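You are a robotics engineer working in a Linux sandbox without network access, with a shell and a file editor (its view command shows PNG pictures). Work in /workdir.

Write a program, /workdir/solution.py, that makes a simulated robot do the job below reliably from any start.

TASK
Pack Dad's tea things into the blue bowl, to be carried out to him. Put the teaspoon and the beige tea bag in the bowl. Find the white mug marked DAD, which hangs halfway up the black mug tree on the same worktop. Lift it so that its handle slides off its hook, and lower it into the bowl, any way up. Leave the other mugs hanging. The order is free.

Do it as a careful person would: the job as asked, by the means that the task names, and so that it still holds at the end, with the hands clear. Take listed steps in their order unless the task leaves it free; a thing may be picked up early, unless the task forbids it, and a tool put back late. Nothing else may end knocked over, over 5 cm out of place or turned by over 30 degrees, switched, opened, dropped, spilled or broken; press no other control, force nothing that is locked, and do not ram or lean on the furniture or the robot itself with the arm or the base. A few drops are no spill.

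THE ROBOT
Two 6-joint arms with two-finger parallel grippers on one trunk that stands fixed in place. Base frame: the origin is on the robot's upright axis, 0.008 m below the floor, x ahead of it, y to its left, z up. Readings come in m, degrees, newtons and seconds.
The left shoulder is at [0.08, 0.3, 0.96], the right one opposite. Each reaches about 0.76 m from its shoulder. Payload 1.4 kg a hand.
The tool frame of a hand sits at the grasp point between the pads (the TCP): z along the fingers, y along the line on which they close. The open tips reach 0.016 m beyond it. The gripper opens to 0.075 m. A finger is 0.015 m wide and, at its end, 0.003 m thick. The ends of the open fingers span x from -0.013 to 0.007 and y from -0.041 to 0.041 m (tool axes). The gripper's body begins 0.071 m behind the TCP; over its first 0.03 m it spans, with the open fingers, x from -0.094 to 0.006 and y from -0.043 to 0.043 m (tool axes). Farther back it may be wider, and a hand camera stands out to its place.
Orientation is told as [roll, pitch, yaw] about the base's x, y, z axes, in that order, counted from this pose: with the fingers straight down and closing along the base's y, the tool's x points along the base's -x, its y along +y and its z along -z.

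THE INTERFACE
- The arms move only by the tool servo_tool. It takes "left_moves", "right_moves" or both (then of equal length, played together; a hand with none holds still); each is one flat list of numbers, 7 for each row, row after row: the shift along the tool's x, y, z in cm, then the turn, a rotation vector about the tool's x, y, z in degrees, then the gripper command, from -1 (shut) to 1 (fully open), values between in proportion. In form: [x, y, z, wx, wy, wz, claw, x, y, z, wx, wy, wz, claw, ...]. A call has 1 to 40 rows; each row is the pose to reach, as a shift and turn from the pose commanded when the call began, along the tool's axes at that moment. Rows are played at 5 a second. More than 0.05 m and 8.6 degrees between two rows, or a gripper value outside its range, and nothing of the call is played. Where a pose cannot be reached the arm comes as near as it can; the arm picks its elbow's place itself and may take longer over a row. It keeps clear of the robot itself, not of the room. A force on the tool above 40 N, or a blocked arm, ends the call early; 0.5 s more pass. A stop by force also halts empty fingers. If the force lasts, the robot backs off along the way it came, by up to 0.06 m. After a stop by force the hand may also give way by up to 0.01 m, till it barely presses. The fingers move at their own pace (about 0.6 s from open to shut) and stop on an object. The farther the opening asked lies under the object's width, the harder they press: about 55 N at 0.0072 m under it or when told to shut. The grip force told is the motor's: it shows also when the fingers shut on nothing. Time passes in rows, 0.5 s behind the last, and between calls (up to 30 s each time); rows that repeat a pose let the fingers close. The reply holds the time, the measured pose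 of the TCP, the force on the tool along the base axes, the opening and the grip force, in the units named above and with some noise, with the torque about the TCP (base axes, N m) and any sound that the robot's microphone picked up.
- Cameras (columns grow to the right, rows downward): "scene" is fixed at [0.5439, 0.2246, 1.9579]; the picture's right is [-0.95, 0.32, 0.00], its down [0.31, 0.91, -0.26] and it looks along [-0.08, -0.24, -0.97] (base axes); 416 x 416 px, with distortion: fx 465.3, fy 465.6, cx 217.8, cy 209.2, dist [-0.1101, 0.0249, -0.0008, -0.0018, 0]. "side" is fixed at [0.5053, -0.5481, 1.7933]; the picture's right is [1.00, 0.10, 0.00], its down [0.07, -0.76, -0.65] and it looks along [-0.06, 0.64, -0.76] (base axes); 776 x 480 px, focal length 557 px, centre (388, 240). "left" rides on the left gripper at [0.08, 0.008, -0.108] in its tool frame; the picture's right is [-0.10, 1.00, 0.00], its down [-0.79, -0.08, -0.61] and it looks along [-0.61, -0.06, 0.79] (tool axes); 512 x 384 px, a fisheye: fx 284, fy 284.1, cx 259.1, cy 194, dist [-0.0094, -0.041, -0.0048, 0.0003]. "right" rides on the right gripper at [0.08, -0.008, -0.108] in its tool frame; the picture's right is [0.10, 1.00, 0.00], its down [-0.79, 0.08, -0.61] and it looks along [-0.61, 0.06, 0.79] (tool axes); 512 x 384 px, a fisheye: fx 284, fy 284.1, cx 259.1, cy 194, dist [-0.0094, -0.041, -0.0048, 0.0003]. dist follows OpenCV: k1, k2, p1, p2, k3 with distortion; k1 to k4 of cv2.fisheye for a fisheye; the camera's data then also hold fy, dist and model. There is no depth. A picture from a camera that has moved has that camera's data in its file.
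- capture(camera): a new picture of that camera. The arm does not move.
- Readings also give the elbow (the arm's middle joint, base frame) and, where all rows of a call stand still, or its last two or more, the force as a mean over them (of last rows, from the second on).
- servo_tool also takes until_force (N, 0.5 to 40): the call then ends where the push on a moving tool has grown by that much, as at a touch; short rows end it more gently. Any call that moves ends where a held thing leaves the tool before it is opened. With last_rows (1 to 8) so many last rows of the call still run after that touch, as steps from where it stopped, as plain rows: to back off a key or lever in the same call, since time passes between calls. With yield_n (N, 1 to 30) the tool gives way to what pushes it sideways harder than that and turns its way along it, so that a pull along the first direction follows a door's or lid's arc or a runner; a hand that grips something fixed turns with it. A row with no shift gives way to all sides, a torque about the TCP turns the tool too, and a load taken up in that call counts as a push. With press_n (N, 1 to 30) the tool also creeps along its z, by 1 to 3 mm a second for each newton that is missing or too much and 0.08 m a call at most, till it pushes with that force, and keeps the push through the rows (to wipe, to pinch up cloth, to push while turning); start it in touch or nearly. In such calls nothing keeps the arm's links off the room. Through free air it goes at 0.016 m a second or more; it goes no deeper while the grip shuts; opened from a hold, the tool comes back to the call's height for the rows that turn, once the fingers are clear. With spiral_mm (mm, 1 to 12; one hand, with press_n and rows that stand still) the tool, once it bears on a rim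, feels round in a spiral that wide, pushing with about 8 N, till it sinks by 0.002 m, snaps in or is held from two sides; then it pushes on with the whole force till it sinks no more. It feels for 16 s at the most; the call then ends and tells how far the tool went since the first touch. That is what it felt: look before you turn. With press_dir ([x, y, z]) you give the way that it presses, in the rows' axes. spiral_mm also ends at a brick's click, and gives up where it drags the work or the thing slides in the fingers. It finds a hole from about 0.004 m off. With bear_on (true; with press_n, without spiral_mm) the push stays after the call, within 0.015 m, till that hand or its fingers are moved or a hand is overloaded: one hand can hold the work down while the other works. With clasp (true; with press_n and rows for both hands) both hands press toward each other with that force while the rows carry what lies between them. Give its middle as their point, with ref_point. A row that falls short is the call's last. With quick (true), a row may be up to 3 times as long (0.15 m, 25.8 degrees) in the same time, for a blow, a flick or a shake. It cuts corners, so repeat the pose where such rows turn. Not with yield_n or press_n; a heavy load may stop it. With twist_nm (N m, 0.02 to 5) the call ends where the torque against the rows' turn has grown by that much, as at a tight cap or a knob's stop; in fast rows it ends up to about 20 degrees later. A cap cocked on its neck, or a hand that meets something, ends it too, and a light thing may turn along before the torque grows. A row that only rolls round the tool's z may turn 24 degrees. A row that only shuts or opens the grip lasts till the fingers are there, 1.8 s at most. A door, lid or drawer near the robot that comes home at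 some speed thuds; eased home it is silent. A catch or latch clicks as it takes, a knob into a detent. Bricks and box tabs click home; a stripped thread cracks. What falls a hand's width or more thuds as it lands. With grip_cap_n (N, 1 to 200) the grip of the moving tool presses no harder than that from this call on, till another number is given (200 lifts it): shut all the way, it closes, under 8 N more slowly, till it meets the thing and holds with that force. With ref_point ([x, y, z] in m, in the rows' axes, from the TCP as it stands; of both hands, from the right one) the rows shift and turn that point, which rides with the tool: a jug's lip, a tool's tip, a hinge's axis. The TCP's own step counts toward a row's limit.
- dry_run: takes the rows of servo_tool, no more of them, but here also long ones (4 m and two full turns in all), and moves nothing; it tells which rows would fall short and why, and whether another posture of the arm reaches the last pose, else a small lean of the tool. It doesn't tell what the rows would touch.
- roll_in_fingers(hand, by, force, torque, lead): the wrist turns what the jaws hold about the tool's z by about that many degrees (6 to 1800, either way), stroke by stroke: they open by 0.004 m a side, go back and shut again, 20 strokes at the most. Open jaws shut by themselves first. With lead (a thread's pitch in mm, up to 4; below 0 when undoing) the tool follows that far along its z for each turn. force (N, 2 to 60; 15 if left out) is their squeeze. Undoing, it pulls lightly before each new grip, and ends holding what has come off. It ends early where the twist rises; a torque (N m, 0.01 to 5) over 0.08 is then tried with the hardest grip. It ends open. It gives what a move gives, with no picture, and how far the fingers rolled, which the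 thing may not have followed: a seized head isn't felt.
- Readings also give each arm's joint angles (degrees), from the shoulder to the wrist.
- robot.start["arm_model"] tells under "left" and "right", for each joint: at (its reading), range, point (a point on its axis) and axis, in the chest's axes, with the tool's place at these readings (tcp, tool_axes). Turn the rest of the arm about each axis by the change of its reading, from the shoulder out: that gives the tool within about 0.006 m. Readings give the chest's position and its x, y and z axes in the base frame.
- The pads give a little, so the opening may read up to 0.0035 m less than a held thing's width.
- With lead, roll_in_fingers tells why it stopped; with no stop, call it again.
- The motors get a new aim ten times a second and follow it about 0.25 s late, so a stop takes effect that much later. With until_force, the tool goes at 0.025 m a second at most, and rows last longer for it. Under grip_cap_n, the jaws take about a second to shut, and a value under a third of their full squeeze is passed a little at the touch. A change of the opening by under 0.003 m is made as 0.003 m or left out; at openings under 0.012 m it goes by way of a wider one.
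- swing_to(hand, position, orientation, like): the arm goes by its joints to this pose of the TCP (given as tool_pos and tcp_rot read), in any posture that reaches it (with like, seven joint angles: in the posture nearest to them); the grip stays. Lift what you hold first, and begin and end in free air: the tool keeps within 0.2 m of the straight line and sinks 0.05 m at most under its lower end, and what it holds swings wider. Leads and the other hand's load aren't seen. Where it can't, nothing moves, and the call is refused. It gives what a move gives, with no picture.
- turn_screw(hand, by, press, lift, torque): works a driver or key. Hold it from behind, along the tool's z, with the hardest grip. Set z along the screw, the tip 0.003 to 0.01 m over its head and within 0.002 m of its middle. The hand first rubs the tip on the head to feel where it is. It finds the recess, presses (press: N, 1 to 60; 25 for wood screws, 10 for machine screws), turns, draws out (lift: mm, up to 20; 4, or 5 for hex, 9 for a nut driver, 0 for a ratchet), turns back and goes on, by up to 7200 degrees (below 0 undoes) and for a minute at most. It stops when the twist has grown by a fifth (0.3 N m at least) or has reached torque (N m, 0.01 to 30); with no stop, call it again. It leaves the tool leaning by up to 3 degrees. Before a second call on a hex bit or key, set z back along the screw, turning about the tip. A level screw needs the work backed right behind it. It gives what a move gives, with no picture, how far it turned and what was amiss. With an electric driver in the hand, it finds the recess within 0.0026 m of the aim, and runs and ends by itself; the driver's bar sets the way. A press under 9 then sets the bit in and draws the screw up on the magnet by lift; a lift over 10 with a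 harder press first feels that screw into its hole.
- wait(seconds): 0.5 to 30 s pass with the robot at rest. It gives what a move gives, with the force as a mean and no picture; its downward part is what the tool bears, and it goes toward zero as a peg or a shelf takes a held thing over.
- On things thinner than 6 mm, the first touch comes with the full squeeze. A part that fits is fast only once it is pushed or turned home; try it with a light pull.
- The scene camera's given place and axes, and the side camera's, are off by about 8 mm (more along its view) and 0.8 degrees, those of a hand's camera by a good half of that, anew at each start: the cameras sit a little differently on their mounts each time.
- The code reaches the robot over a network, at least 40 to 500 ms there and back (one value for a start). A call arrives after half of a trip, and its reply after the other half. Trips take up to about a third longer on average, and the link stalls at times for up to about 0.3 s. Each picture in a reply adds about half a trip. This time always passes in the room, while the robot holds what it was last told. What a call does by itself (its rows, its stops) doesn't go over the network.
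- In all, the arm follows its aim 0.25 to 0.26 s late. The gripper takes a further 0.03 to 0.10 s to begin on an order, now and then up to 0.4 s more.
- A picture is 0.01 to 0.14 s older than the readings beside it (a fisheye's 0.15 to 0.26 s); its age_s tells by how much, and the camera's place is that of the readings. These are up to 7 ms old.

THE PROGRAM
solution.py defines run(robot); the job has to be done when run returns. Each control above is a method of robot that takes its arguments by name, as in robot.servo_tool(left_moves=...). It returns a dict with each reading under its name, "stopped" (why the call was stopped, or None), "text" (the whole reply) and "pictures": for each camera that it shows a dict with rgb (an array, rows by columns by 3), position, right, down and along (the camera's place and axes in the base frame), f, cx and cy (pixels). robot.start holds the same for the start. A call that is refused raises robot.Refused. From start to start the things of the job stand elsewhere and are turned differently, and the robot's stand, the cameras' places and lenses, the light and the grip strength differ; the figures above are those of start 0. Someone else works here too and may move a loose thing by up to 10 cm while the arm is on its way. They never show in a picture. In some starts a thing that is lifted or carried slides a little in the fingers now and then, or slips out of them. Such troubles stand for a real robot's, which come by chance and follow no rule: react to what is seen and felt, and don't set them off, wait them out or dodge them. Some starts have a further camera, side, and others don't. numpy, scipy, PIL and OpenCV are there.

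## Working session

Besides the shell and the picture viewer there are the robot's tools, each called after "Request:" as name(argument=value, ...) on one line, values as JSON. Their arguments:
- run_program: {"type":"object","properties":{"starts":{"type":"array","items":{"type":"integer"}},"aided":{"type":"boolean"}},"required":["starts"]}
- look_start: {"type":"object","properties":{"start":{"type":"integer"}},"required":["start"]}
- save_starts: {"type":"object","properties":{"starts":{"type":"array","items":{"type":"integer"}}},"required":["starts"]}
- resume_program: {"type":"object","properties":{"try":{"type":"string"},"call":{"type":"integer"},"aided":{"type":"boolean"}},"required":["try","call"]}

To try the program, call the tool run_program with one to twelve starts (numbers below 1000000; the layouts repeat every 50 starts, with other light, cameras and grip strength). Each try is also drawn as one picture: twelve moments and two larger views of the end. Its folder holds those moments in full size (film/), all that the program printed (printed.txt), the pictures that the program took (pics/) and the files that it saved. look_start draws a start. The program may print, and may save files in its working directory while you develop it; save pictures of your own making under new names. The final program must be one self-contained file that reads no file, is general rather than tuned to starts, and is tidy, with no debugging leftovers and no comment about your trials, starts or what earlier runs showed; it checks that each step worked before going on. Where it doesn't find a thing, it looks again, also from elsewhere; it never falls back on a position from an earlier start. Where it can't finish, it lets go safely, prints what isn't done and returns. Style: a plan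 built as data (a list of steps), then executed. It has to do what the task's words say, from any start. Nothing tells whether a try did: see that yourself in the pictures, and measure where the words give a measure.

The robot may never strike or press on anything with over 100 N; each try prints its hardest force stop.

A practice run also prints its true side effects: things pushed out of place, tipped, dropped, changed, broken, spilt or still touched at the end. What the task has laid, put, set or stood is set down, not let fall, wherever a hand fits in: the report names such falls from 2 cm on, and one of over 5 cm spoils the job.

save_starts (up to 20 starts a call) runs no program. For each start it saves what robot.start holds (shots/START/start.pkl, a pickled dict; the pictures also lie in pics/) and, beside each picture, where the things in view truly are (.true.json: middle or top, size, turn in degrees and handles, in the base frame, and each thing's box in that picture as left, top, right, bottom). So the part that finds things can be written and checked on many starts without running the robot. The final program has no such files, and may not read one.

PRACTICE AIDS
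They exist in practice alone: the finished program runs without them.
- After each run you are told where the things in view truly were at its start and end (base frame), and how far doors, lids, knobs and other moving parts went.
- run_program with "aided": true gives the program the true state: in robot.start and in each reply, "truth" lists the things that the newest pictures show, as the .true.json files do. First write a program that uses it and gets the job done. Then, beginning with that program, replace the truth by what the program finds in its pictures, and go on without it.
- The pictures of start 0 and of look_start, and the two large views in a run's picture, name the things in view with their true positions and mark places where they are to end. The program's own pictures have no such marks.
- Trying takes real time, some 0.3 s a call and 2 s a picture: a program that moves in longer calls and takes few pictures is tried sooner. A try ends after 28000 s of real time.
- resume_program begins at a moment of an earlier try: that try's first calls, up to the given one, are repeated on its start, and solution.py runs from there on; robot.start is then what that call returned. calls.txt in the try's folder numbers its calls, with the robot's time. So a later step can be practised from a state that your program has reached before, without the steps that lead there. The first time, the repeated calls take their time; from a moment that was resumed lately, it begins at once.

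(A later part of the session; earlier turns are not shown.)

Request:
run_program(starts=[200,201,202,204,205,206,208,209,211,212,213,214])

```text
start 200: the program ran to its end; ended at 203 s after 114 calls; force stops 0; side effects: none; picture: runs/025_start200/film.png
truly, at the start (base frame, m): teaspoon middle [0.524, -0.188, 0.921], turned -176.0 degrees; cereal bowl middle [0.52, 0.035, 0.948], turned -3.0 degrees; tea bag middle [0.577, 0.169, 0.921], turned 64.0 degrees; mug middle [0.66, 0.201, 1.108], turned 165.0 degrees; microwave stop button middle [0.616, -0.439, 0.964], slid to -0.0 (shut 0.0, open 0.002); microwave start button middle [0.616, -0.483, 0.964], slid to -0.0 (shut 0.0, open 0.002); microwave door middle [0.634, -0.221, 1.061], turned to 0.0 degrees (shut 0.0, open 100.0); microwave time dial middle [0.607, -0.461, 1.066], turned to 0.0 degrees (shut 0.0, open 330.0); mug middle [0.711, 0.256, 0.993], turned 110.0 degrees; mug middle [0.686, 0.118, 0.993], turned -130.0 degrees
truly, at the end (base frame, m): teaspoon middle [0.525, 0.075, 0.965], turned -125.0 degrees; cereal bowl middle [0.52, 0.035, 0.948], turned -3.0 degrees; tea bag middle [0.52, 0.037, 0.928], turned 82.0 degrees; mug middle [0.514, 0.028, 0.992], turned 99.0 degrees; microwave door middle [0.634, -0.221, 1.061], turned to 0.0 degrees (shut 0.0, open 100.0); microwave time dial middle [0.607, -0.461, 1.066], turned to 0.0 degrees (shut 0.0, open 330.0); microwave stop button middle [0.616, -0.439, 0.964], slid to -0.0 (shut 0.0, open 0.002); mug middle [0.686, 0.118, 0.993], turned -130.0 degrees
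truly, parts that move: microwave stop button slides from 0 (shut) to 2 (open) mm: -0 at the start, -0 to -0 on the way, -0 at the end; microwave start button slides from 0 (shut) to 2 (open) mm: -0 at the start, -0 to -0 on the way, -0 at the end; microwave door turns from 0 (shut) to 100 (open) degrees: 0 at the start, 0 to 0 on the way, 0 at the end; microwave time dial turns from 0 (shut) to 330 (open) degrees: 0 at the start, 0 to 0 on the way, 0 at the end; microwave turntable turns from 0 (shut) to 90 (open) degrees: 0 at the start, 0 to 0 on the way, 0 at the end; pan cupboard door turns from 0 (shut) to 108 (open) degrees: 0 at the start, 0 to 0 on the way, 0 at the end
chg0.00 gap-1 bag:l t45 l0 s0 w44 chg0.54 gap-1 oon:r t20 l0 s0 w6 chg0.52 dad[0.62 0.  ] mug:l t90 l0 s0 w10 gap-2 chg0.93

start 201: the program ran to its end; ended at 199 s after 116 calls; force stops 0; side effects: none; picture: runs/025_start201/film.png
truly, at the start (base frame, m): teaspoon middle [0.499, -0.119, 0.919], turned 111.0 degrees; cereal bowl middle [0.531, 0.07, 0.947], turned 76.0 degrees; tea bag middle [0.6, 0.222, 0.919], turned 119.0 degrees; mug middle [0.668, 0.215, 1.107], turned 169.0 degrees; microwave stop button middle [0.676, -0.413, 0.963], slid to -0.0 (shut 0.0, open 0.002); microwave start button middle [0.68, -0.456, 0.963], slid to -0.0 (shut 0.0, open 0.002); microwave door middle [0.675, -0.194, 1.06], turned to 0.0 degrees (shut 0.0, open 100.0); microwave time dial middle [0.669, -0.435, 1.064], turned to 0.0 degrees (shut 0.0, open 330.0); mug middle [0.713, 0.274, 0.992], turned 114.0 degrees; mug middle [0.7, 0.135, 0.992], turned -126.0 degrees
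truly, at the end (base frame, m): teaspoon middle [0.536, 0.041, 0.96], turned 140.0 degrees; cereal bowl middle [0.531, 0.07, 0.947], turned 76.0 degrees; tea bag middle [0.532, 0.07, 0.927], turned 151.0 degrees; mug middle [0.522, 0.084, 1.001], turned 149.0 degrees; microwave door middle [0.675, -0.194, 1.06], turned to 0.0 degrees (shut 0.0, open 100.0)
truly, parts that move: microwave stop button slides from 0 (shut) to 2 (open) mm: -0 at the start, -0 to -0 on the way, -0 at the end; microwave start button slides from 0 (shut) to 2 (open) mm: -0 at the start, -0 to -0 on the way, -0 at the end; microwave door turns from 0 (shut) to 100 (open) degrees: 0 at the start, 0 to 0 on the way, 0 at the end; microwave time dial turns from 0 (shut) to 330 (open) degrees: 0 at the start, 0 to 0 on the way, 0 at the end; microwave turntable turns from 0 (shut) to 90 (open) degrees: 0 at the start, 0 to 0 on the way, 0 at the end; pan cupboard door turns from 0 (shut) to 108 (open) degrees: 0 at the start, 0 to 0 on the way, 0 at the end
chg0.00 gap-1 bag:l t49 l0 s0 w46 chg0.47 gap-2 oon:l t40 l-0 s6 w6 chg0.47 dad[0.58 0.31] mug:l t91 l0 s0 w10 gap4 chg0.84

start 202: the program ran to its end; ended at 268 s after 124 calls; force stops 0; side effects: none; picture: runs/025_start202/film.png
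truly, at the start (base frame, m): teaspoon middle [0.54, -0.278, 0.912], turned 104.0 degrees; cereal bowl middle [0.547, -0.117, 0.939], turned 86.0 degrees; tea bag middle [0.562, 0.04, 0.912], turned -153.0 degrees; mug middle [0.68, 0.022, 1.1], turned 164.0 degrees; microwave door middle [0.65, -0.423, 1.052], turned to 0.0 degrees (shut 0.0, open 100.0); pan cupboard door middle [0.497, -0.222, 0.508], turned to 0.0 degrees (shut 0.0, open 108.0); microwave stop button middle [0.63, -0.64, 0.956], slid to -0.0 (shut 0.0, open 0.002); mug middle [0.705, -0.061, 0.985], turned -131.0 degrees; mug middle [0.731, 0.077, 0.985], turned 109.0 degrees
truly, at the end (base frame, m): teaspoon middle [0.599, -0.131, 0.962], turned 117.0 degrees; cereal bowl middle [0.547, -0.117, 0.939], turned 86.0 degrees; tea bag middle [0.548, -0.117, 0.923], turned -132.0 degrees; mug middle [0.536, -0.113, 0.977], turned 124.0 degrees; microwave door middle [0.65, -0.423, 1.052], turned to 0.0 degrees (shut 0.0, open 100.0)
truly, parts that move: microwave door turns from 0 (shut) to 100 (open) degrees: 0 at the start, 0 to 0 on the way, 0 at the end; pan cupboard door turns from 0 (shut) to 108 (open) degrees: 0 at the start, 0 to 0 on the way, 0 at the end; microwave stop button slides from 0 (shut) to 2 (open) mm: -0 at the start, -0 to -0 on the way, -0 at the end; microwave turntable turns from 0 (shut) to 90 (open) degrees: 0 at the start, 0 to 0 on the way, 0 at the end; microwave time dial turns from 0 (shut) to 330 (open) degrees: 0 at the start, 0 to 0 on the way, 0 at the end; microwave start button slides from 0 (shut) to 2 (open) mm: -0 at the start, -0 to -0 on the way, -0 at the end
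chg0.00 gap-2 bag:l t40 l0 s0 w44 chg0.55 gap2 oon:r t25 l-0 s30 w21 chg0.71 dad[0.58 0.33] mug:l t91 l-0 s0 w10 gap2 chg0.80

start 204: the program ran to its end; ended at 271 s after 134 calls; force stops 0; side effects: mug tree was pushed out of place; spot mug was pushed out of place; spot mug was pushed out of place; spot mug was pushed out of place; spot mug was pushed out of place; picture: runs/025_start204/film.png
truly, at the start (base frame, m): teaspoon middle [0.519, -0.276, 0.916], turned 8.0 degrees; cereal bowl middle [0.558, -0.073, 0.943], turned -89.0 degrees; tea bag middle [0.568, 0.069, 0.916], turned -106.0 degrees; mug middle [0.688, 0.051, 1.104], turned 166.0 degrees; microwave stop button middle [0.663, -0.584, 0.96], slid to -0.0 (shut 0.0, open 0.002); microwave start button middle [0.664, -0.628, 0.96], slid to -0.0 (shut 0.0, open 0.002); microwave time dial middle [0.655, -0.607, 1.061], turned to 0.0 degrees (shut 0.0, open 330.0); mug middle [0.736, 0.107, 0.989], turned 111.0 degrees; microwave door middle [0.674, -0.366, 1.056], turned to 0.0 degrees (shut 0.0, open 100.0)
truly, at the end (base frame, m): teaspoon middle [0.522, -0.067, 0.956], turned -43.0 degrees; cereal bowl middle [0.555, -0.073, 0.943], turned -93.0 degrees; tea bag middle [0.547, -0.054, 0.931], turned -62.0 degrees; mug middle [0.587, -0.001, 1.102], turned -135.0 degrees; mug middle [0.59, 0.088, 0.989], turned 142.0 degrees; microwave door middle [0.674, -0.366, 1.056], turned to 0.0 degrees (shut 0.0, open 100.0)
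truly, parts that move: microwave stop button slides from 0 (shut) to 2 (open) mm: -0 at the start, -0 to -0 on the way, -0 at the end; microwave start button slides from 0 (shut) to 2 (open) mm: -0 at the start, -0 to -0 on the way, -0 at the end; microwave time dial turns from 0 (shut) to 330 (open) degrees: 0 at the start, 0 to 0 on the way, 0 at the end; microwave door turns from 0 (shut) to 100 (open) degrees: 0 at the start, 0 to 0 on the way, 0 at the end; microwave turntable turns from 0 (shut) to 90 (open) degrees: 0 at the start, 0 to 0 on the way, 0 at the end; pan cupboard door turns from 0 (shut) to 108 (open) degrees: 0 at the start, 0 to 0 on the way, 0 at the end
c108 lower the mug marked DAD into the bowl: the hand does not get to its place
c114 ying to lower the mug marked DAD into the bowl: stopped in row 9 (left hand): the held thing left the tool
c118 lower the mug marked DAD into the bowl: found no safe grip on the mug
c120 lower the mug marked DAD into the bowl: found no safe grip on the mug
c122 lower the mug marked DAD into the bowl: found no safe grip on the mug
c124 lower the mug marked DAD into the bowl: found no safe grip on the mug
c126 lower the mug marked DAD into the bowl: found no safe grip on the mug
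c128 lower the mug marked DAD into the bowl: found no safe grip on the mug
c130 lower the mug marked DAD into the bowl: found no safe grip on the mug
c132 lower the mug marked DAD into the bowl: found no safe grip on the mug
c134 Not done: lower the mug marked DAD into the bowl
chg0.00 gap-10 bag:l t30 l0 s0 w44 chg0.88 gap-3 oon:r t20 l-0 s0 w6 chg0.85 dad[0.76 0.  ] mug:l t91 l0 s0 w10 dad[0.76 0.  ] dad[0.76 0.  ] dad[0.76 0.  ] dad[0.76 0.  ] dad[0.76 0.  ] dad[0.76 0.  ] dad[0.76 0.  ] dad[0.76 0.  ]

start 205: the program ran to its end; ended at 235 s after 118 calls; force stops 0; side effects: none; picture: runs/025_start205/film.png
truly, at the start (base frame, m): teaspoon middle [0.513, -0.127, 0.917], turned 170.0 degrees; cereal bowl middle [0.505, 0.034, 0.944], turned 12.0 degrees; tea bag middle [0.615, 0.182, 0.917], turned -143.0 degrees; mug middle [0.673, 0.142, 1.104], turned 158.0 degrees; microwave stop button middle [0.559, -0.475, 0.96], slid to -0.0 (shut 0.0, open 0.002); microwave start button middle [0.554, -0.518, 0.96], slid to -0.0 (shut 0.0, open 0.002); microwave door middle [0.601, -0.26, 1.057], turned to 0.0 degrees (shut 0.0, open 100.0); microwave time dial middle [0.547, -0.495, 1.062], turned to 0.0 degrees (shut 0.0, open 330.0); mug middle [0.729, 0.19, 0.989], turned 103.0 degrees; mug middle [0.689, 0.057, 0.989], turned -137.0 degrees; mug tree middle [0.747, 0.112, 1.121], turned -97.0 degrees
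truly, at the end (base frame, m): teaspoon middle [0.536, 0.077, 0.966], turned -173.0 degrees; cereal bowl middle [0.504, 0.033, 0.944], turned 12.0 degrees; tea bag middle [0.505, 0.034, 0.924], turned -169.0 degrees; mug middle [0.508, 0.036, 0.984], turned 84.0 degrees; microwave door middle [0.601, -0.26, 1.057], turned to 0.0 degrees (shut 0.0, open 100.0); microwave time dial middle [0.547, -0.495, 1.062], turned to 0.0 degrees (shut 0.0, open 330.0); microwave stop button middle [0.559, -0.475, 0.96], slid to -0.0 (shut 0.0, open 0.002); microwave start button middle [0.554, -0.518, 0.96], slid to -0.0 (shut 0.0, open 0.002)
truly, parts that move: microwave stop button slides from 0 (shut) to 2 (open) mm: -0 at the start, -0 to -0 on the way, -0 at the end; microwave start button slides from 0 (shut) to 2 (open) mm: -0 at the start, -0 to -0 on the way, -0 at the end; microwave door turns from 0 (shut) to 100 (open) degrees: 0 at the start, 0 to 0 on the way, 0 at the end; microwave time dial turns from 0 (shut) to 330 (open) degrees: 0 at the start, 0 to 0 on the way, 0 at the end; microwave turntable turns from 0 (shut) to 90 (open) degrees: 0 at the start, 0 to 0 on the way, 0 at the end; pan cupboard door turns from 0 (shut) to 108 (open) degrees: 0 at the start, 0 to 0 on the way, 0 at the end
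chg0.00 gap-1 bag:l t45 l0 s0 w47 chg0.74 gap-2 oon:r t25 l0 s0 w6 chg0.48 dad[0.78 0.  ] mug:l t90 l0 s0 w10 gap3 chg0.91

start 206: the program ran to its end; ended at 240 s after 136 calls; force stops 0; side effects: none; picture: runs/025_start206/film.png
truly, at the start (base frame, m): teaspoon middle [0.553, -0.146, 0.909], turned -41.0 degrees; cereal bowl middle [0.563, 0.117, 0.936], turned -160.0 degrees; tea bag middle [0.642, 0.281, 0.909], turned 86.0 degrees; mug middle [0.704, 0.27, 1.096], turned 168.0 degrees; microwave stop button middle [0.695, -0.383, 0.952], slid to -0.0 (shut 0.0, open 0.002); microwave start button middle [0.697, -0.427, 0.952], slid to -0.0 (shut 0.0, open 0.002); microwave time dial middle [0.687, -0.405, 1.054], turned to 0.0 degrees (shut 0.0, open 330.0); microwave door middle [0.701, -0.164, 1.049], turned to 0.0 degrees (shut 0.0, open 100.0); mug middle [0.751, 0.327, 0.981], turned 113.0 degrees; mug middle [0.734, 0.189, 0.981], turned -127.0 degrees; mug tree middle [0.782, 0.253, 1.113], turned -87.0 degrees
truly, at the end (base frame, m): teaspoon middle [0.562, 0.06, 0.962], turned 47.0 degrees; cereal bowl middle [0.563, 0.117, 0.936], turned -160.0 degrees; tea bag middle [0.551, 0.124, 0.921], turned 56.0 degrees; mug middle [0.56, 0.13, 0.974], turned 137.0 degrees; microwave door middle [0.701, -0.164, 1.049], turned to 0.0 degrees (shut 0.0, open 100.0)
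truly, parts that move: microwave stop button slides from 0 (shut) to 2 (open) mm: -0 at the start, -0 to -0 on the way, -0 at the end; microwave start button slides from 0 (shut) to 2 (open) mm: -0 at the start, -0 to -0 on the way, -0 at the end; microwave time dial turns from 0 (shut) to 330 (open) degrees: 0 at the start, 0 to 0 on the way, 0 at the end; microwave door turns from 0 (shut) to 100 (open) degrees: 0 at the start, 0 to 0 on the way, 0 at the end; microwave turntable turns from 0 (shut) to 90 (open) degrees: 0 at the start, 0 to 0 on the way, 0 at the end; pan cupboard door turns from 0 (shut) to 108 (open) degrees: 0 at the start, 0 to 0 on the way, 0 at the end
c59 teaspoon: stopped in row 7 (left hand): the held thing left the tool
chg0.00 gap-1 bag:l t45 l0 s5 w45 chg0.49 gap-0 gap-1 oon:l t55 l-0 s0 w21 chg0.40 dad[0.67 0.3 ] mug:l t90 l-0 s0 w10 gap2 chg0.89

start 208: the program ran to its end; ended at 248 s after 116 calls; force stops 0; side effects: none; picture: runs/025_start208/film.png
truly, at the start (base frame, m): teaspoon middle [0.561, -0.171, 0.917], turned -115.0 degrees; cereal bowl middle [0.597, 0.013, 0.944], turned 34.0 degrees; tea bag middle [0.544, 0.193, 0.917], turned -38.0 degrees; mug middle [0.764, 0.174, 1.104], turned 163.0 degrees; microwave stop button middle [0.654, -0.415, 0.96], slid to -0.0 (shut 0.0, open 0.002); microwave start button middle [0.653, -0.459, 0.96], slid to -0.0 (shut 0.0, open 0.002); microwave time dial middle [0.644, -0.437, 1.062], turned to 0.0 degrees (shut 0.0, open 330.0); microwave door middle [0.677, -0.198, 1.057], turned to 0.0 degrees (shut 0.0, open 100.0); mug middle [0.816, 0.228, 0.989], turned 108.0 degrees; bakeware cupboard door middle [0.512, -0.515, 0.512], turned to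 0.0 degrees (shut 0.0, open 108.0)
truly, at the end (base frame, m): teaspoon middle [0.616, 0.045, 0.959], turned -164.0 degrees; cereal bowl middle [0.597, 0.012, 0.944], turned 34.0 degrees; tea bag middle [0.598, 0.013, 0.923], turned -32.0 degrees; mug middle [0.576, 0.016, 0.987], turned 104.0 degrees; microwave door middle [0.677, -0.198, 1.057], turned to 0.0 degrees (shut 0.0, open 100.0); microwave time dial middle [0.644, -0.437, 1.062], turned to 0.0 degrees (shut 0.0, open 330.0)
truly, parts that move: microwave stop button slides from 0 (shut) to 2 (open) mm: -0 at the start, -0 to -0 on the way, -0 at the end; microwave start button slides from 0 (shut) to 2 (open) mm: -0 at the start, -0 to -0 on the way, -0 at the end; microwave time dial turns from 0 (shut) to 330 (open) degrees: 0 at the start, 0 to 0 on the way, 0 at the end; microwave door turns from 0 (shut) to 100 (open) degrees: 0 at the start, 0 to 0 on the way, 0 at the end; bakeware cupboard door turns from 0 (shut) to 108 (open) degrees: 0 at the start, 0 to 0 on the way, 0 at the end; microwave turntable turns from 0 (shut) to 90 (open) degrees: 0 at the start, 0 to 0 on the way, 0 at the end; pan cupboard door turns from 0 (shut) to 108 (open) degrees: 0 at the start, 0 to 0 on the way, 0 at the end
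chg0.00 gap-1 bag:l t25 l0 s0 w45 chg0.40 gap-2 oon:r t35 l0 s0 w6 chg0.29 dad[0.79 0.  ] mug:l t91 l0 s0 w10 gap-1 chg0.90

start 209: the program ran to its end; ended at 216 s after 124 calls; force stops 0; side effects: none; picture: runs/025_start209/film.png
truly, at the start (base frame, m): teaspoon middle [0.569, -0.266, 0.907], turned 140.0 degrees; cereal bowl middle [0.568, -0.062, 0.934], turned 145.0 degrees; tea bag middle [0.554, 0.163, 0.907], turned 57.0 degrees; mug middle [0.742, 0.135, 1.094], turned 161.0 degrees; microwave stop button middle [0.628, -0.451, 0.95], slid to -0.0 (shut 0.0, open 0.002); microwave start button middle [0.625, -0.494, 0.95], slid to -0.0 (shut 0.0, open 0.002); microwave door middle [0.659, -0.235, 1.047], turned to 0.0 degrees (shut 0.0, open 100.0); microwave time dial middle [0.617, -0.472, 1.052], turned to 0.0 degrees (shut 0.0, open 330.0); mug middle [0.796, 0.187, 0.979], turned 106.0 degrees; microwave turntable middle [0.833, -0.255, 0.952], turned to 0.0 degrees (shut 0.0, open 90.0)
truly, at the end (base frame, m): teaspoon middle [0.573, -0.092, 0.948], turned 153.0 degrees; cereal bowl middle [0.567, -0.062, 0.934], turned 143.0 degrees; tea bag middle [0.567, -0.062, 0.913], turned 60.0 degrees; mug middle [0.566, -0.041, 0.982], turned 121.0 degrees; microwave door middle [0.659, -0.235, 1.047], turned to 0.0 degrees (shut 0.0, open 100.0); microwave time dial middle [0.617, -0.472, 1.052], turned to 0.0 degrees (shut 0.0, open 330.0); microwave stop button middle [0.628, -0.451, 0.95], slid to -0.0 (shut 0.0, open 0.002)
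truly, parts that move: microwave stop button slides from 0 (shut) to 2 (open) mm: -0 at the start, -0 to -0 on the way, -0 at the end; microwave start button slides from 0 (shut) to 2 (open) mm: -0 at the start, -0 to -0 on the way, -0 at the end; microwave door turns from 0 (shut) to 100 (open) degrees: 0 at the start, 0 to 0 on the way, 0 at the end; microwave time dial turns from 0 (shut) to 330 (open) degrees: 0 at the start, 0 to 0 on the way, 0 at the end; microwave turntable turns from 0 (shut) to 90 (open) degrees: 0 at the start, 0 to 0 on the way, 0 at the end; pan cupboard door turns from 0 (shut) to 108 (open) degrees: 0 at the start, 0 to 0 on the way, 0 at the end
chg0.00 gap-2 bag:l t25 l0 s0 w44 chg0.40 gap-3 oon:r t35 l0 s0 w6 chg0.57 dad[0.81 0.38] mug:l t90 l0 s0 w10 gap1 chg0.90

start 211: the program ran to its end; ended at 230 s after 115 calls; force stops 0; side effects: none; picture: runs/025_start211/film.png
truly, at the start (base frame, m): teaspoon middle [0.621, -0.215, 0.914], turned 177.0 degrees; cereal bowl middle [0.59, 0.061, 0.941], turned -84.0 degrees; tea bag middle [0.558, 0.222, 0.914], turned 107.0 degrees; mug middle [0.729, 0.207, 1.102], turned 168.0 degrees; microwave stop button middle [0.725, -0.446, 0.958], slid to -0.0 (shut 0.0, open 0.002); microwave door middle [0.73, -0.228, 1.054], turned to 0.0 degrees (shut 0.0, open 100.0); microwave start button middle [0.728, -0.49, 0.958], slid to -0.0 (shut 0.0, open 0.002); microwave time dial middle [0.718, -0.468, 1.059], turned to 0.0 degrees (shut 0.0, open 330.0); mug middle [0.776, 0.264, 0.987], turned 113.0 degrees; mug middle [0.76, 0.126, 0.987], turned -127.0 degrees; mug tree middle [0.808, 0.19, 1.118], turned -87.0 degrees
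truly, at the end (base frame, m): teaspoon middle [0.623, 0.039, 0.957], turned -162.0 degrees; cereal bowl middle [0.59, 0.061, 0.941], turned -85.0 degrees; tea bag middle [0.591, 0.062, 0.923], turned 138.0 degrees; mug middle [0.581, 0.08, 0.99], turned 131.0 degrees
truly, parts that move: microwave stop button slides from 0 (shut) to 2 (open) mm: -0 at the start, -0 to -0 on the way, -0 at the end; microwave door turns from 0 (shut) to 100 (open) degrees: 0 at the start, 0 to 0 on the way, 0 at the end; microwave start button slides from 0 (shut) to 2 (open) mm: -0 at the start, -0 to -0 on the way, -0 at the end; microwave time dial turns from 0 (shut) to 330 (open) degrees: 0 at the start, 0 to 0 on the way, 0 at the end; microwave turntable turns from 0 (shut) to 90 (open) degrees: 0 at the start, 0 to 0 on the way, 0 at the end; pan cupboard door turns from 0 (shut) to 108 (open) degrees: 0 at the start, 0 to 0 on the way, 0 at the end
chg0.00 gap-0 bag:l t45 l-0 s0 w45 chg0.36 gap-2 oon:r t35 l0 s0 w6 chg0.37 dad[0.62 0.34] mug:l t90 l0 s0 w10 gap5 chg0.89

start 212: the program ran to its end; ended at 210 s after 114 calls; force stops 0; side effects: none; picture: runs/025_start212/film.png
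truly, at the start (base frame, m): teaspoon middle [0.524, -0.177, 0.915], turned -136.0 degrees; cereal bowl middle [0.546, 0.058, 0.942], turned -93.0 degrees; tea bag middle [0.567, 0.219, 0.915], turned 79.0 degrees; mug middle [0.689, 0.227, 1.102], turned 170.0 degrees; microwave stop button middle [0.675, -0.369, 0.958], slid to -0.0 (shut 0.0, open 0.002); microwave start button middle [0.679, -0.413, 0.958], slid to -0.0 (shut 0.0, open 0.002); microwave time dial middle [0.668, -0.392, 1.06], turned to 0.0 degrees (shut 0.0, open 330.0); microwave door middle [0.671, -0.151, 1.055], turned to 0.0 degrees (shut 0.0, open 100.0); bakeware cupboard door middle [0.547, -0.486, 0.51], turned to 0.0 degrees (shut 0.0, open 108.0); mug middle [0.734, 0.287, 0.987], turned 115.0 degrees
truly, at the end (base frame, m): teaspoon middle [0.589, 0.033, 0.963], turned -173.0 degrees; cereal bowl middle [0.546, 0.058, 0.942], turned -93.0 degrees; tea bag middle [0.546, 0.058, 0.922], turned 74.0 degrees; mug middle [0.535, 0.075, 0.989], turned 167.0 degrees; microwave door middle [0.671, -0.151, 1.055], turned to 0.0 degrees (shut 0.0, open 100.0); microwave time dial middle [0.668, -0.392, 1.06], turned to 0.0 degrees (shut 0.0, open 330.0)
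truly, parts that move: microwave stop button slides from 0 (shut) to 2 (open) mm: -0 at the start, -0 to -0 on the way, -0 at the end; microwave start button slides from 0 (shut) to 2 (open) mm: -0 at the start, -0 to -0 on the way, -0 at the end; microwave time dial turns from 0 (shut) to 330 (open) degrees: 0 at the start, 0 to 0 on the way, 0 at the end; microwave door turns from 0 (shut) to 100 (open) degrees: 0 at the start, 0 to 0 on the way, 0 at the end; bakeware cupboard door turns from 0 (shut) to 108 (open) degrees: 0 at the start, 0 to 0 on the way, 0 at the end; microwave turntable turns from 0 (shut) to 90 (open) degrees: 0 at the start, 0 to 0 on the way, 0 at the end; pan cupboard door turns from 0 (shut) to 108 (open) degrees: 0 at the start, 0 to 0 on the way, 0 at the end
chg0.00 gap-1 bag:l t25 l0 s0 w44 chg0.44 gap-1 oon:r t25 l0 s0 w6 chg0.38 dad[0.61 0.  ] mug:l t91 l-0 s0 w10 gap1 chg0.91

start 213: the program ran to its end; ended at 297 s after 139 calls; force stops 0; side effects: none; picture: runs/025_start213/film.png
truly, at the start (base frame, m): teaspoon middle [0.509, -0.21, 0.914], turned 158.0 degrees; cereal bowl middle [0.561, -0.024, 0.941], turned -93.0 degrees; tea bag middle [0.585, 0.148, 0.914], turned 159.0 degrees; mug middle [0.7, 0.089, 1.102], turned 162.0 degrees; microwave stop button middle [0.626, -0.476, 0.957], slid to -0.0 (shut 0.0, open 0.002); microwave door middle [0.655, -0.26, 1.054], turned to 0.0 degrees (shut 0.0, open 100.0); microwave start button middle [0.624, -0.52, 0.957], slid to -0.0 (shut 0.0, open 0.002); microwave time dial middle [0.616, -0.497, 1.059], turned to 0.0 degrees (shut 0.0, open 330.0); mug middle [0.754, 0.141, 0.987], turned 107.0 degrees
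truly, at the end (base frame, m): teaspoon middle [0.549, 0.0, 0.953], turned -91.0 degrees; cereal bowl middle [0.561, -0.023, 0.941], turned -93.0 degrees; tea bag middle [0.561, -0.022, 0.921], turned 151.0 degrees; mug middle [0.56, -0.035, 0.989], turned 136.0 degrees; microwave door middle [0.655, -0.26, 1.054], turned to 0.0 degrees (shut 0.0, open 100.0); microwave time dial middle [0.616, -0.497, 1.059], turned to 0.0 degrees (shut 0.0, open 330.0)
truly, parts that move: microwave stop button slides from 0 (shut) to 2 (open) mm: -0 at the start, -0 to -0 on the way, -0 at the end; microwave door turns from 0 (shut) to 100 (open) degrees: 0 at the start, 0 to 0 on the way, 0 at the end; microwave start button slides from 0 (shut) to 2 (open) mm: -0 at the start, -0 to -0 on the way, -0 at the end; microwave time dial turns from 0 (shut) to 330 (open) degrees: 0 at the start, 0 to 0 on the way, 0 at the end; microwave turntable turns from 0 (shut) to 90 (open) degrees: 0 at the start, 0 to 0 on the way, 0 at the end; pan cupboard door turns from 0 (shut) to 108 (open) degrees: 0 at the start, 0 to 0 on the way, 0 at the end
c58 teaspoon: stopped in row 6 (right hand): the held thing left the tool
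chg0.00 gap-1 bag:l t30 l0 s0 w44 chg0.46 gap-2 gap-1 oon:r t20 l0 s0 w7 chg0.39 dad[0.86 0.  ] mug:l t90 l0 s0 w10 gap1 chg0.86

start 214: the program ran to its end; ended at 276 s after 137 calls; force stops 0; side effects: none; picture: runs/025_start214/film.png
truly, at the start (base frame, m): teaspoon middle [0.551, 0.009, 0.907], turned 145.0 degrees; cereal bowl middle [0.556, 0.177, 0.934], turned 101.0 degrees; tea bag middle [0.561, 0.317, 0.907], turned 25.0 degrees; mug middle [0.687, 0.3, 1.094], turned 170.0 degrees; microwave stop button middle [0.697, -0.332, 0.95], slid to -0.0 (shut 0.0, open 0.002); microwave start button middle [0.7, -0.376, 0.95], slid to -0.0 (shut 0.0, open 0.002); microwave time dial middle [0.69, -0.355, 1.052], turned to 0.0 degrees (shut 0.0, open 330.0); mug middle [0.72, 0.219, 0.979], turned -125.0 degrees; mug middle [0.733, 0.358, 0.979], turned 115.0 degrees; mug tree middle [0.766, 0.285, 1.11], turned -85.0 degrees; microwave door middle [0.696, -0.114, 1.047], turned to 0.0 degrees (shut 0.0, open 100.0); bakeware cupboard door middle [0.567, -0.448, 0.502], turned to 0.0 degrees (shut 0.0, open 108.0)
truly, at the end (base frame, m): teaspoon middle [0.583, 0.208, 0.95], turned 179.0 degrees; cereal bowl middle [0.557, 0.177, 0.934], turned 101.0 degrees; tea bag middle [0.565, 0.176, 0.917], turned 75.0 degrees; mug middle [0.548, 0.162, 0.983], turned -142.0 degrees
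truly, parts that move: microwave stop button slides from 0 (shut) to 2 (open) mm: -0 at the start, -0 to -0 on the way, -0 at the end; microwave start button slides from 0 (shut) to 2 (open) mm: -0 at the start, -0 to -0 on the way, -0 at the end; microwave time dial turns from 0 (shut) to 330 (open) degrees: 0 at the start, 0 to 0 on the way, 0 at the end; microwave door turns from 0 (shut) to 100 (open) degrees: 0 at the start, 0 to 0 on the way, 0 at the end; bakeware cupboard door turns from 0 (shut) to 108 (open) degrees: 0 at the start, 0 to 0 on the way, 0 at the end; microwave turntable turns from 0 (shut) to 90 (open) degrees: 0 at the start, 0 to 0 on the way, 0 at the end; pan cupboard door turns from 0 (shut) to 108 (open) degrees: 0 at the start, 0 to 0 on the way, 0 at the end
chg0.00 gap-5 bag:l t40 l0 s5 w46 chg0.68 gap-7 oon:l t30 l-0 s0 w6 chg0.35 dad[0.52 0.38] mug:l t90 l0 s0 w11 gap8 chg0.91
```

View /workdir/runs/025_start204/film.png

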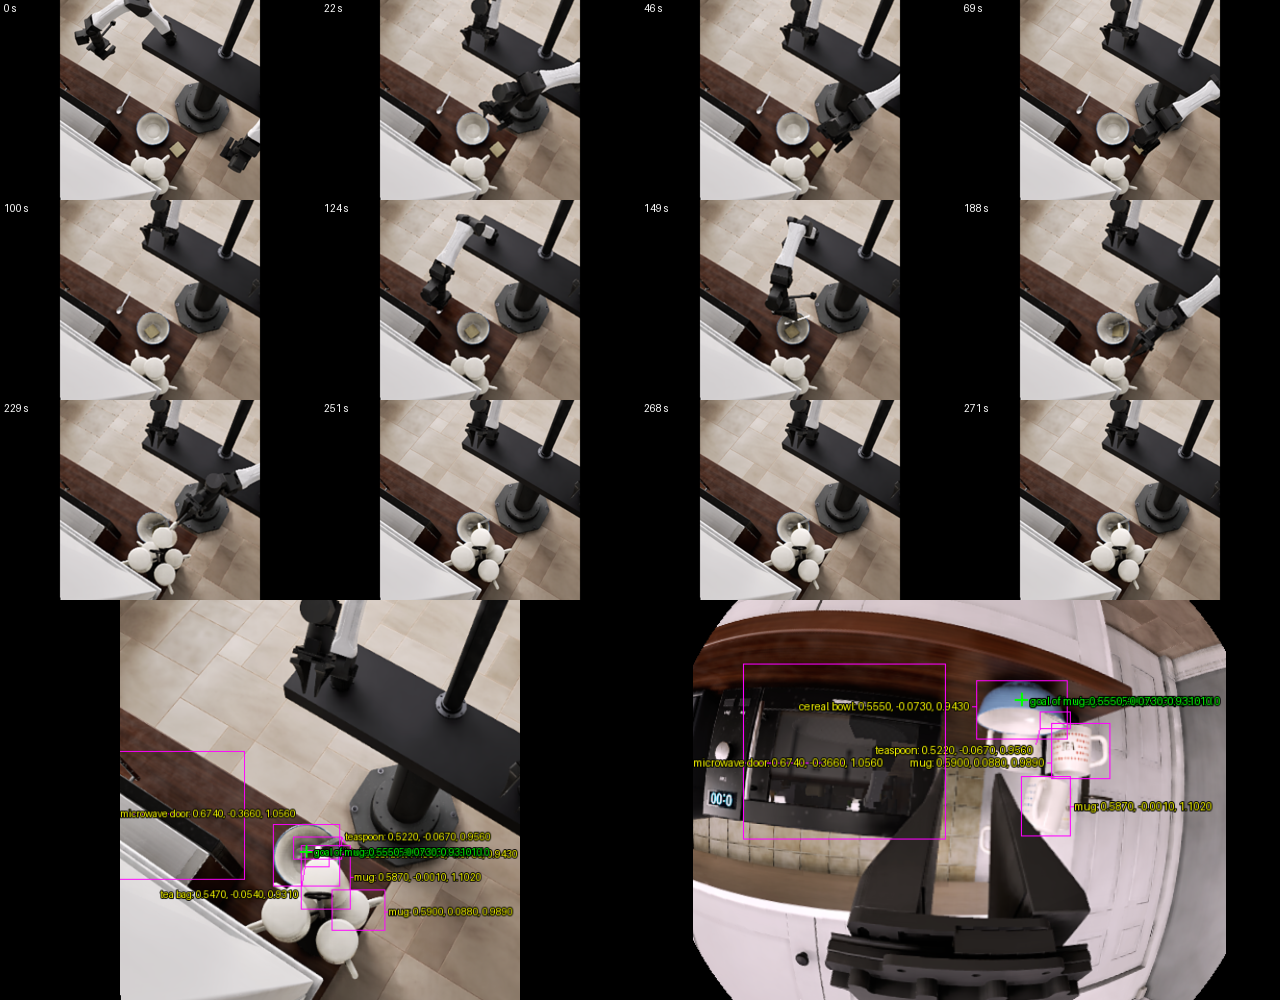

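```bash
cd /workdir && ls runs/025_start204 runs/025_start204/pics | tr '\n' ' ' | cut -c1-2500; echo; tail -90 runs/025_start204/detail.txt | cut -c1-230
```

```text
runs/025_start204: calls.txt detail.txt film film.png log.pkl ov0.jpg ov1.jpg ov2.jpg ov3.jpg pics printed.txt solution.py states.pkl  runs/025_start204/pics: 000_left.json 000_left.png 000_right.json 000_right.png 000_scene.json 000_scene.png 000_side.json 000_side.png 001_scene.json 001_scene.png 004_left.json 004_left.png 007_right.json 007_right.png 010_left.json 010_left.png 014_right.json 014_right.png 018_scene.json 018_scene.png 019_scene.json 019_scene.png 022_left.json 022_left.png 024_left.json 024_left.png 027_left.json 027_left.png 040_scene.json 040_scene.png 042_left.json 042_left.png 045_left.json 045_left.png 050_left.json 050_left.png 057_scene.json 057_scene.png 058_scene.json 058_scene.png 059_scene.json 059_scene.png 061_right.json 061_right.png 064_right.json 064_right.png 066_right.json 066_right.png 082_right.json 082_right.png 083_scene.json 083_scene.png 086_right.json 086_right.png 088_right.json 088_right.png 092_right.json 092_right.png 098_scene.json 098_scene.png 099_scene.json 099_scene.png 100_scene.json 100_scene.png 102_left.json 102_left.png 105_left.json 105_left.png 107_left.json 107_left.png 114_left.json 114_left.png 122_left.json 122_left.png 130_left.json 130_left.png 131_scene.json 131_scene.png 139_scene.json 139_scene.png 145_scene.json 145_scene.png 147_scene.json 147_scene.png 149_scene.json 149_scene.png 151_scene.json 151_scene.png 153_scene.json 153_scene.png 155_scene.json 155_scene.png 157_scene.json 157_scene.png 159_scene.json 159_scene.png 161_scene.json 161_scene.png 

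     c82 l n6 at [0.578 0.087 0.173] miss [1 0 3] 0.7 b [-0. -0.  0.] F [-6  3 -1] w 0.0413 g 0
  pic28 c83 left bowl.1.00/0.2 tree+0.65/0.5 mug+0.94/0.9 spoon.0.94/0.9 |  
     c84 l n7 at [0.608 0.08  0.174] miss [1 0 2] 0.3 b [-0. -0.  0.] F [-4  1 -1] w 0.0413 g 0
  pic29 c85 left tree+0.62/0.5 mug+0.86/0.8 spoon.0.86/0.8 |  
     c86 l n9 at [0.637 0.074 0.178] miss [ 0  0 -1] 0.2 b [ 0.  -0.2 -0. ] F [-6  2 -1] w 0.0413 g 0
> take mug
     c88 l n1 at [0.638 0.073 0.178] miss [0 0 0] 0.0 b [ 0.1 -0.1 -0.2] F [-4  2  0] w 0.0105 g 50
     c89 l n8 at [0.638 0.073 0.18 ] miss [ 0  0 -2] 0.4 b [0. 0. 0.] F [ 1  0 -2] w 0.0105 g 50
     c90 l n4 at [0.63  0.076 0.197] miss [-1  0  4] 0.3 b [0. 0. 0.] F [ 0  1 -5] w 0.0105 g 50
  pic30 c91 left tree+0.65/0.4 mug+0.86/0.8 spoon.0.86/0.8 |  
     c92 l n13 at [0.628 0.073 0.267] miss [-3  3 17] 1.5 b [-0.2 -0.1  0.1] F [ 2  0 -9] w 0.0105 g 50
     c93 l n4 at [0.627 0.074 0.274] miss [-2  3 11] 1.6 b [-0.9 -0.8  0.5] F [ 4 -1 -9] w 0.0105 g 50
     c94 l n3 at [0.626 0.074 0.274] miss [-2  3 10] 1.6 b [-1.5 -0.9  0.1] F [ 5 -1 -8] w 0.0105 g 50
     c95 l n3 at [0.626 0.074 0.275] miss [-2  2 10] 1.5 b [-1.9 -0.9 -0.4] F [11 -4 -6] w 0.0105 g 50
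     c96 l n3 at [0.626 0.074 0.275] miss [-1  2 10] 1.3 b [-2.4 -1.  -0.8] F [14 -6 -3] w 0.0105 g 50
     c97 l n3 at [0.626 0.075 0.275] miss [-1  2  9] 1.2 b [-2.5 -1.2 -1.1] F [  7  -3 -11] w 0.0105 g 50
  pic31 c98 left mug+0.66/0.8 spoon.0.66/0.8 |  
     c99 l n12 at [0.556 0.092 0.266] miss [-8  1 18] 1.9 b [-0.2 -0.1  0.1] F [14 -5 -2] w 0.0105 g 50
     c100 l n4 at [0.55  0.093 0.273] miss [-1  0 11] 1.7 b [-1.6 -0.2  0.2] F [ 9 -2 -4] w 0.0105 g 50
     c101 l n3 at [0.55  0.092 0.274] miss [-1  0 10] 1.7 b [-1.9 -0.5 -0.3] F [ 8 -2 -9] w 0.0105 g 50
     c102 l n3 at [0.549 0.092 0.274] miss [-1  0 10] 1.6 b [-2.3 -0.7 -0.9] F [ 9 -3 -9] w 0.0105 g 50
     c103 l n3 at [0.549 0.093 0.274] miss [-1  0 10] 1.6 b [-2.5 -0.9 -1.4] F [10 -3 -8] w 0.0105 g 50
     c104 l n3 at [0.549 0.093 0.274] miss [-1  0  9] 1.6 b [-2.5 -1.2 -1.9] F [10 -2 -9] w 0.0105 g 51
  pic32 c105 left tree.0.41/0.2 mug+0.62/0.8 spoon.0.62/0.8 |  
> carry mug
  pic33 c106 scene bowl+0.87/1.0 tree.0.27/0.4 room+0.82/0.8 mug.0.44/0.9 spoon+0.85/1.0 |  
     c107 l n14 at [ 0.526 -0.007  0.201] miss [-23 -29 -48] 11.4 b [-0.1 -0.1  0.1] F [1 5 2] w 0.0118 g 50
     c108 l n2 at [ 0.528 -0.003  0.204] miss [-2 -3 -3] 1.5 b [0. 0. 0.] F [1 1 1] w 0.0118 g 50
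Trying to lower the mug marked DAD into the bowl: the hand does not get to its place
     c109 l n1 at [ 0.528 -0.003  0.204] miss [0 0 0] 0.0 b [0. 0. 0.] F [0 1 0] w 0.0118 g 49
     c110 l n8 at [0.512 0.027 0.226] miss [-16 -18  15] 4.8 b [0. 0. 0.] F [11 -1 -6] w 0.0105 g 50
     c111 l n5 at [0.502 0.02  0.233] miss [ -5 -12   8] 3.6 b [-1.2 -0.2  0.5] F [ 8  0 -6] w 0.0105 g 50
     c112 l n3 at [0.501 0.02  0.233] miss [ -5 -11   7] 3.5 b [-1.5 -0.4  0.2] F [10  1 -8] w 0.0105 g 50
> carry mug
  pic34 c113 scene bowl+0.71/0.8 tree.0.13/0.4 room+0.73/0.9 mug.0.44/1.0 spoon+0.60/0.6 |  
   STOP stopped in row 9 (left hand): the held thing left the tool; the commanded pose is now the measured one
Trying to lower the mug marked DAD into the bowl: stopped in row 9 (left hand): the held thing left the tool; the commanded pose is now the measured one
     c115 l n1 at [ 0.492 -0.062  0.194] miss [0 0 0] 0.0 b [-0.8 -0.4 -0. ] F [-1  0  0] w 0.0 g 27
     c116 l n1 at [ 0.492 -0.062  0.194] miss [0 0 0] 0.0 b [-0.8 -0.4 -0. ] F [-1  0  0] w 0.04 g 0
> read_mugs mug
> locate mug
     c117 l n21 at [0.262 0.241 0.211] miss [ 4  4 -4] 1.7 b [-0.4 -0.2 -0. ] F [ 0 -2  1] w 0.04 g 0
  pic35 c118 scene bowl+0.63/1.0 tree.0.20/0.3 room+0.78/0.9 mugX0.28/0.8 spoon+0.78/1.0 |  
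> reach mug
Trying to lower the mug marked DAD into the bowl: found no safe grip on the mug
     c119 l n1 at [0.262 0.241 0.211] miss [0 0 0] 0.0 b [-0.4 -0.2 -0. ] F [-1 -2  3] w 0.04 g 0
> read_mugs mug
> locate mug
  pic36 c120 scene bowl+0.63/1.0 tree.0.16/0.3 room+0.81/0.8 mug+0.64/1.0 spoon+0.74/1.0 |  
> reach mug
Trying to lower the mug marked DAD into the bowl: found no safe grip on the mug
     c121 l n1 at [0.262 0.241 0.211] miss [0 0 0] 0.0 b [-0.4 -0.2 -0. ] F [-1 -3  2] w 0.04 g 0
> read_mugs mug
> locate mug
  pic37 c122 scene bowl+0.62/1.0 tree.0.18/0.3 room+0.83/0.8 mug+0.66/1.0 spoon+0.78/1.0 |  
> reach mug
Trying to lower the mug marked DAD into the bowl: found no safe grip on the mug
     c123 l n1 at [0.262 0.241 0.211] miss [0 0 0] 0.0 b [-0.4 -0.2 -0. ] F [ 1 -2  3] w 0.04 g 0
> read_mugs mug
> locate mug
  pic38 c124 scene bowl+0.63/1.0 tree.0.11/0.4 room+0.83/0.8 mug+0.71/1.0 spoon+0.78/1.0 |  
> reach mug
Trying to lower the mug marked DAD into the bowl: found no safe grip on the mug
     c125 l n1 at [0.262 0.241 0.211] miss [0 0 0] 0.0 b [-0.4 -0.2 -0. ] F [ 0 -2  1] w 0.04 g 0
> read_mugs mug
> locate mug
  pic39 c126 scene bowl+0.62/1.0 tree.0.17/0.3 room+0.83/0.8 mug+0.68/1.0 spoon+0.78/1.0 |  
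> reach mug
Trying to lower the mug marked DAD into the bowl: found no safe grip on the mug
     c127 l n1 at [0.262 0.241 0.211] miss [0 0 0] 0.0 b [-0.4 -0.2 -0. ] F [ 0 -2  3] w 0.04 g 0
> read_mugs mug
> locate mug
  pic40 c128 scene bowl+0.65/1.0 tree.0.12/0.4 room+0.83/0.8 mug+0.66/1.0 spoon+0.78/1.0 |  
> reach mug
Trying to lower the mug marked DAD into the bowl: found no safe grip on the mug
     c129 l n1 at [0.262 0.241 0.211] miss [0 0 0] 0.0 b [-0.4 -0.2 -0. ] F [ 0 -2  1] w 0.04 g 0
> read_mugs mug
> locate mug
  pic41 c130 scene bowl+0.65/1.0 tree.0.17/0.3 room+0.83/0.8 mug+0.79/1.0 spoon+0.78/1.0 |  
> reach mug
Trying to lower the mug marked DAD into the bowl: found no safe grip on the mug
     c131 l n1 at [0.262 0.241 0.211] miss [0 0 0] 0.0 b [-0.4 -0.2 -0. ] F [ 0 -2  2] w 0.04 g 0
> read_mugs mug
> locate mug
  pic42 c132 scene bowl+0.62/1.0 tree.0.17/0.3 room+0.83/0.8 mug+0.66/1.0 spoon+0.74/1.0 |  
> reach mug
Trying to lower the mug marked DAD into the bowl: found no safe grip on the mug
     c133 l n1 at [0.262 0.241 0.211] miss [0 0 0] 0.0 b [-0.4 -0.2 -0. ] F [ 1 -2  2] w 0.04 g 0
> withdraw None
Not done: lower the mug marked DAD into the bowl
```

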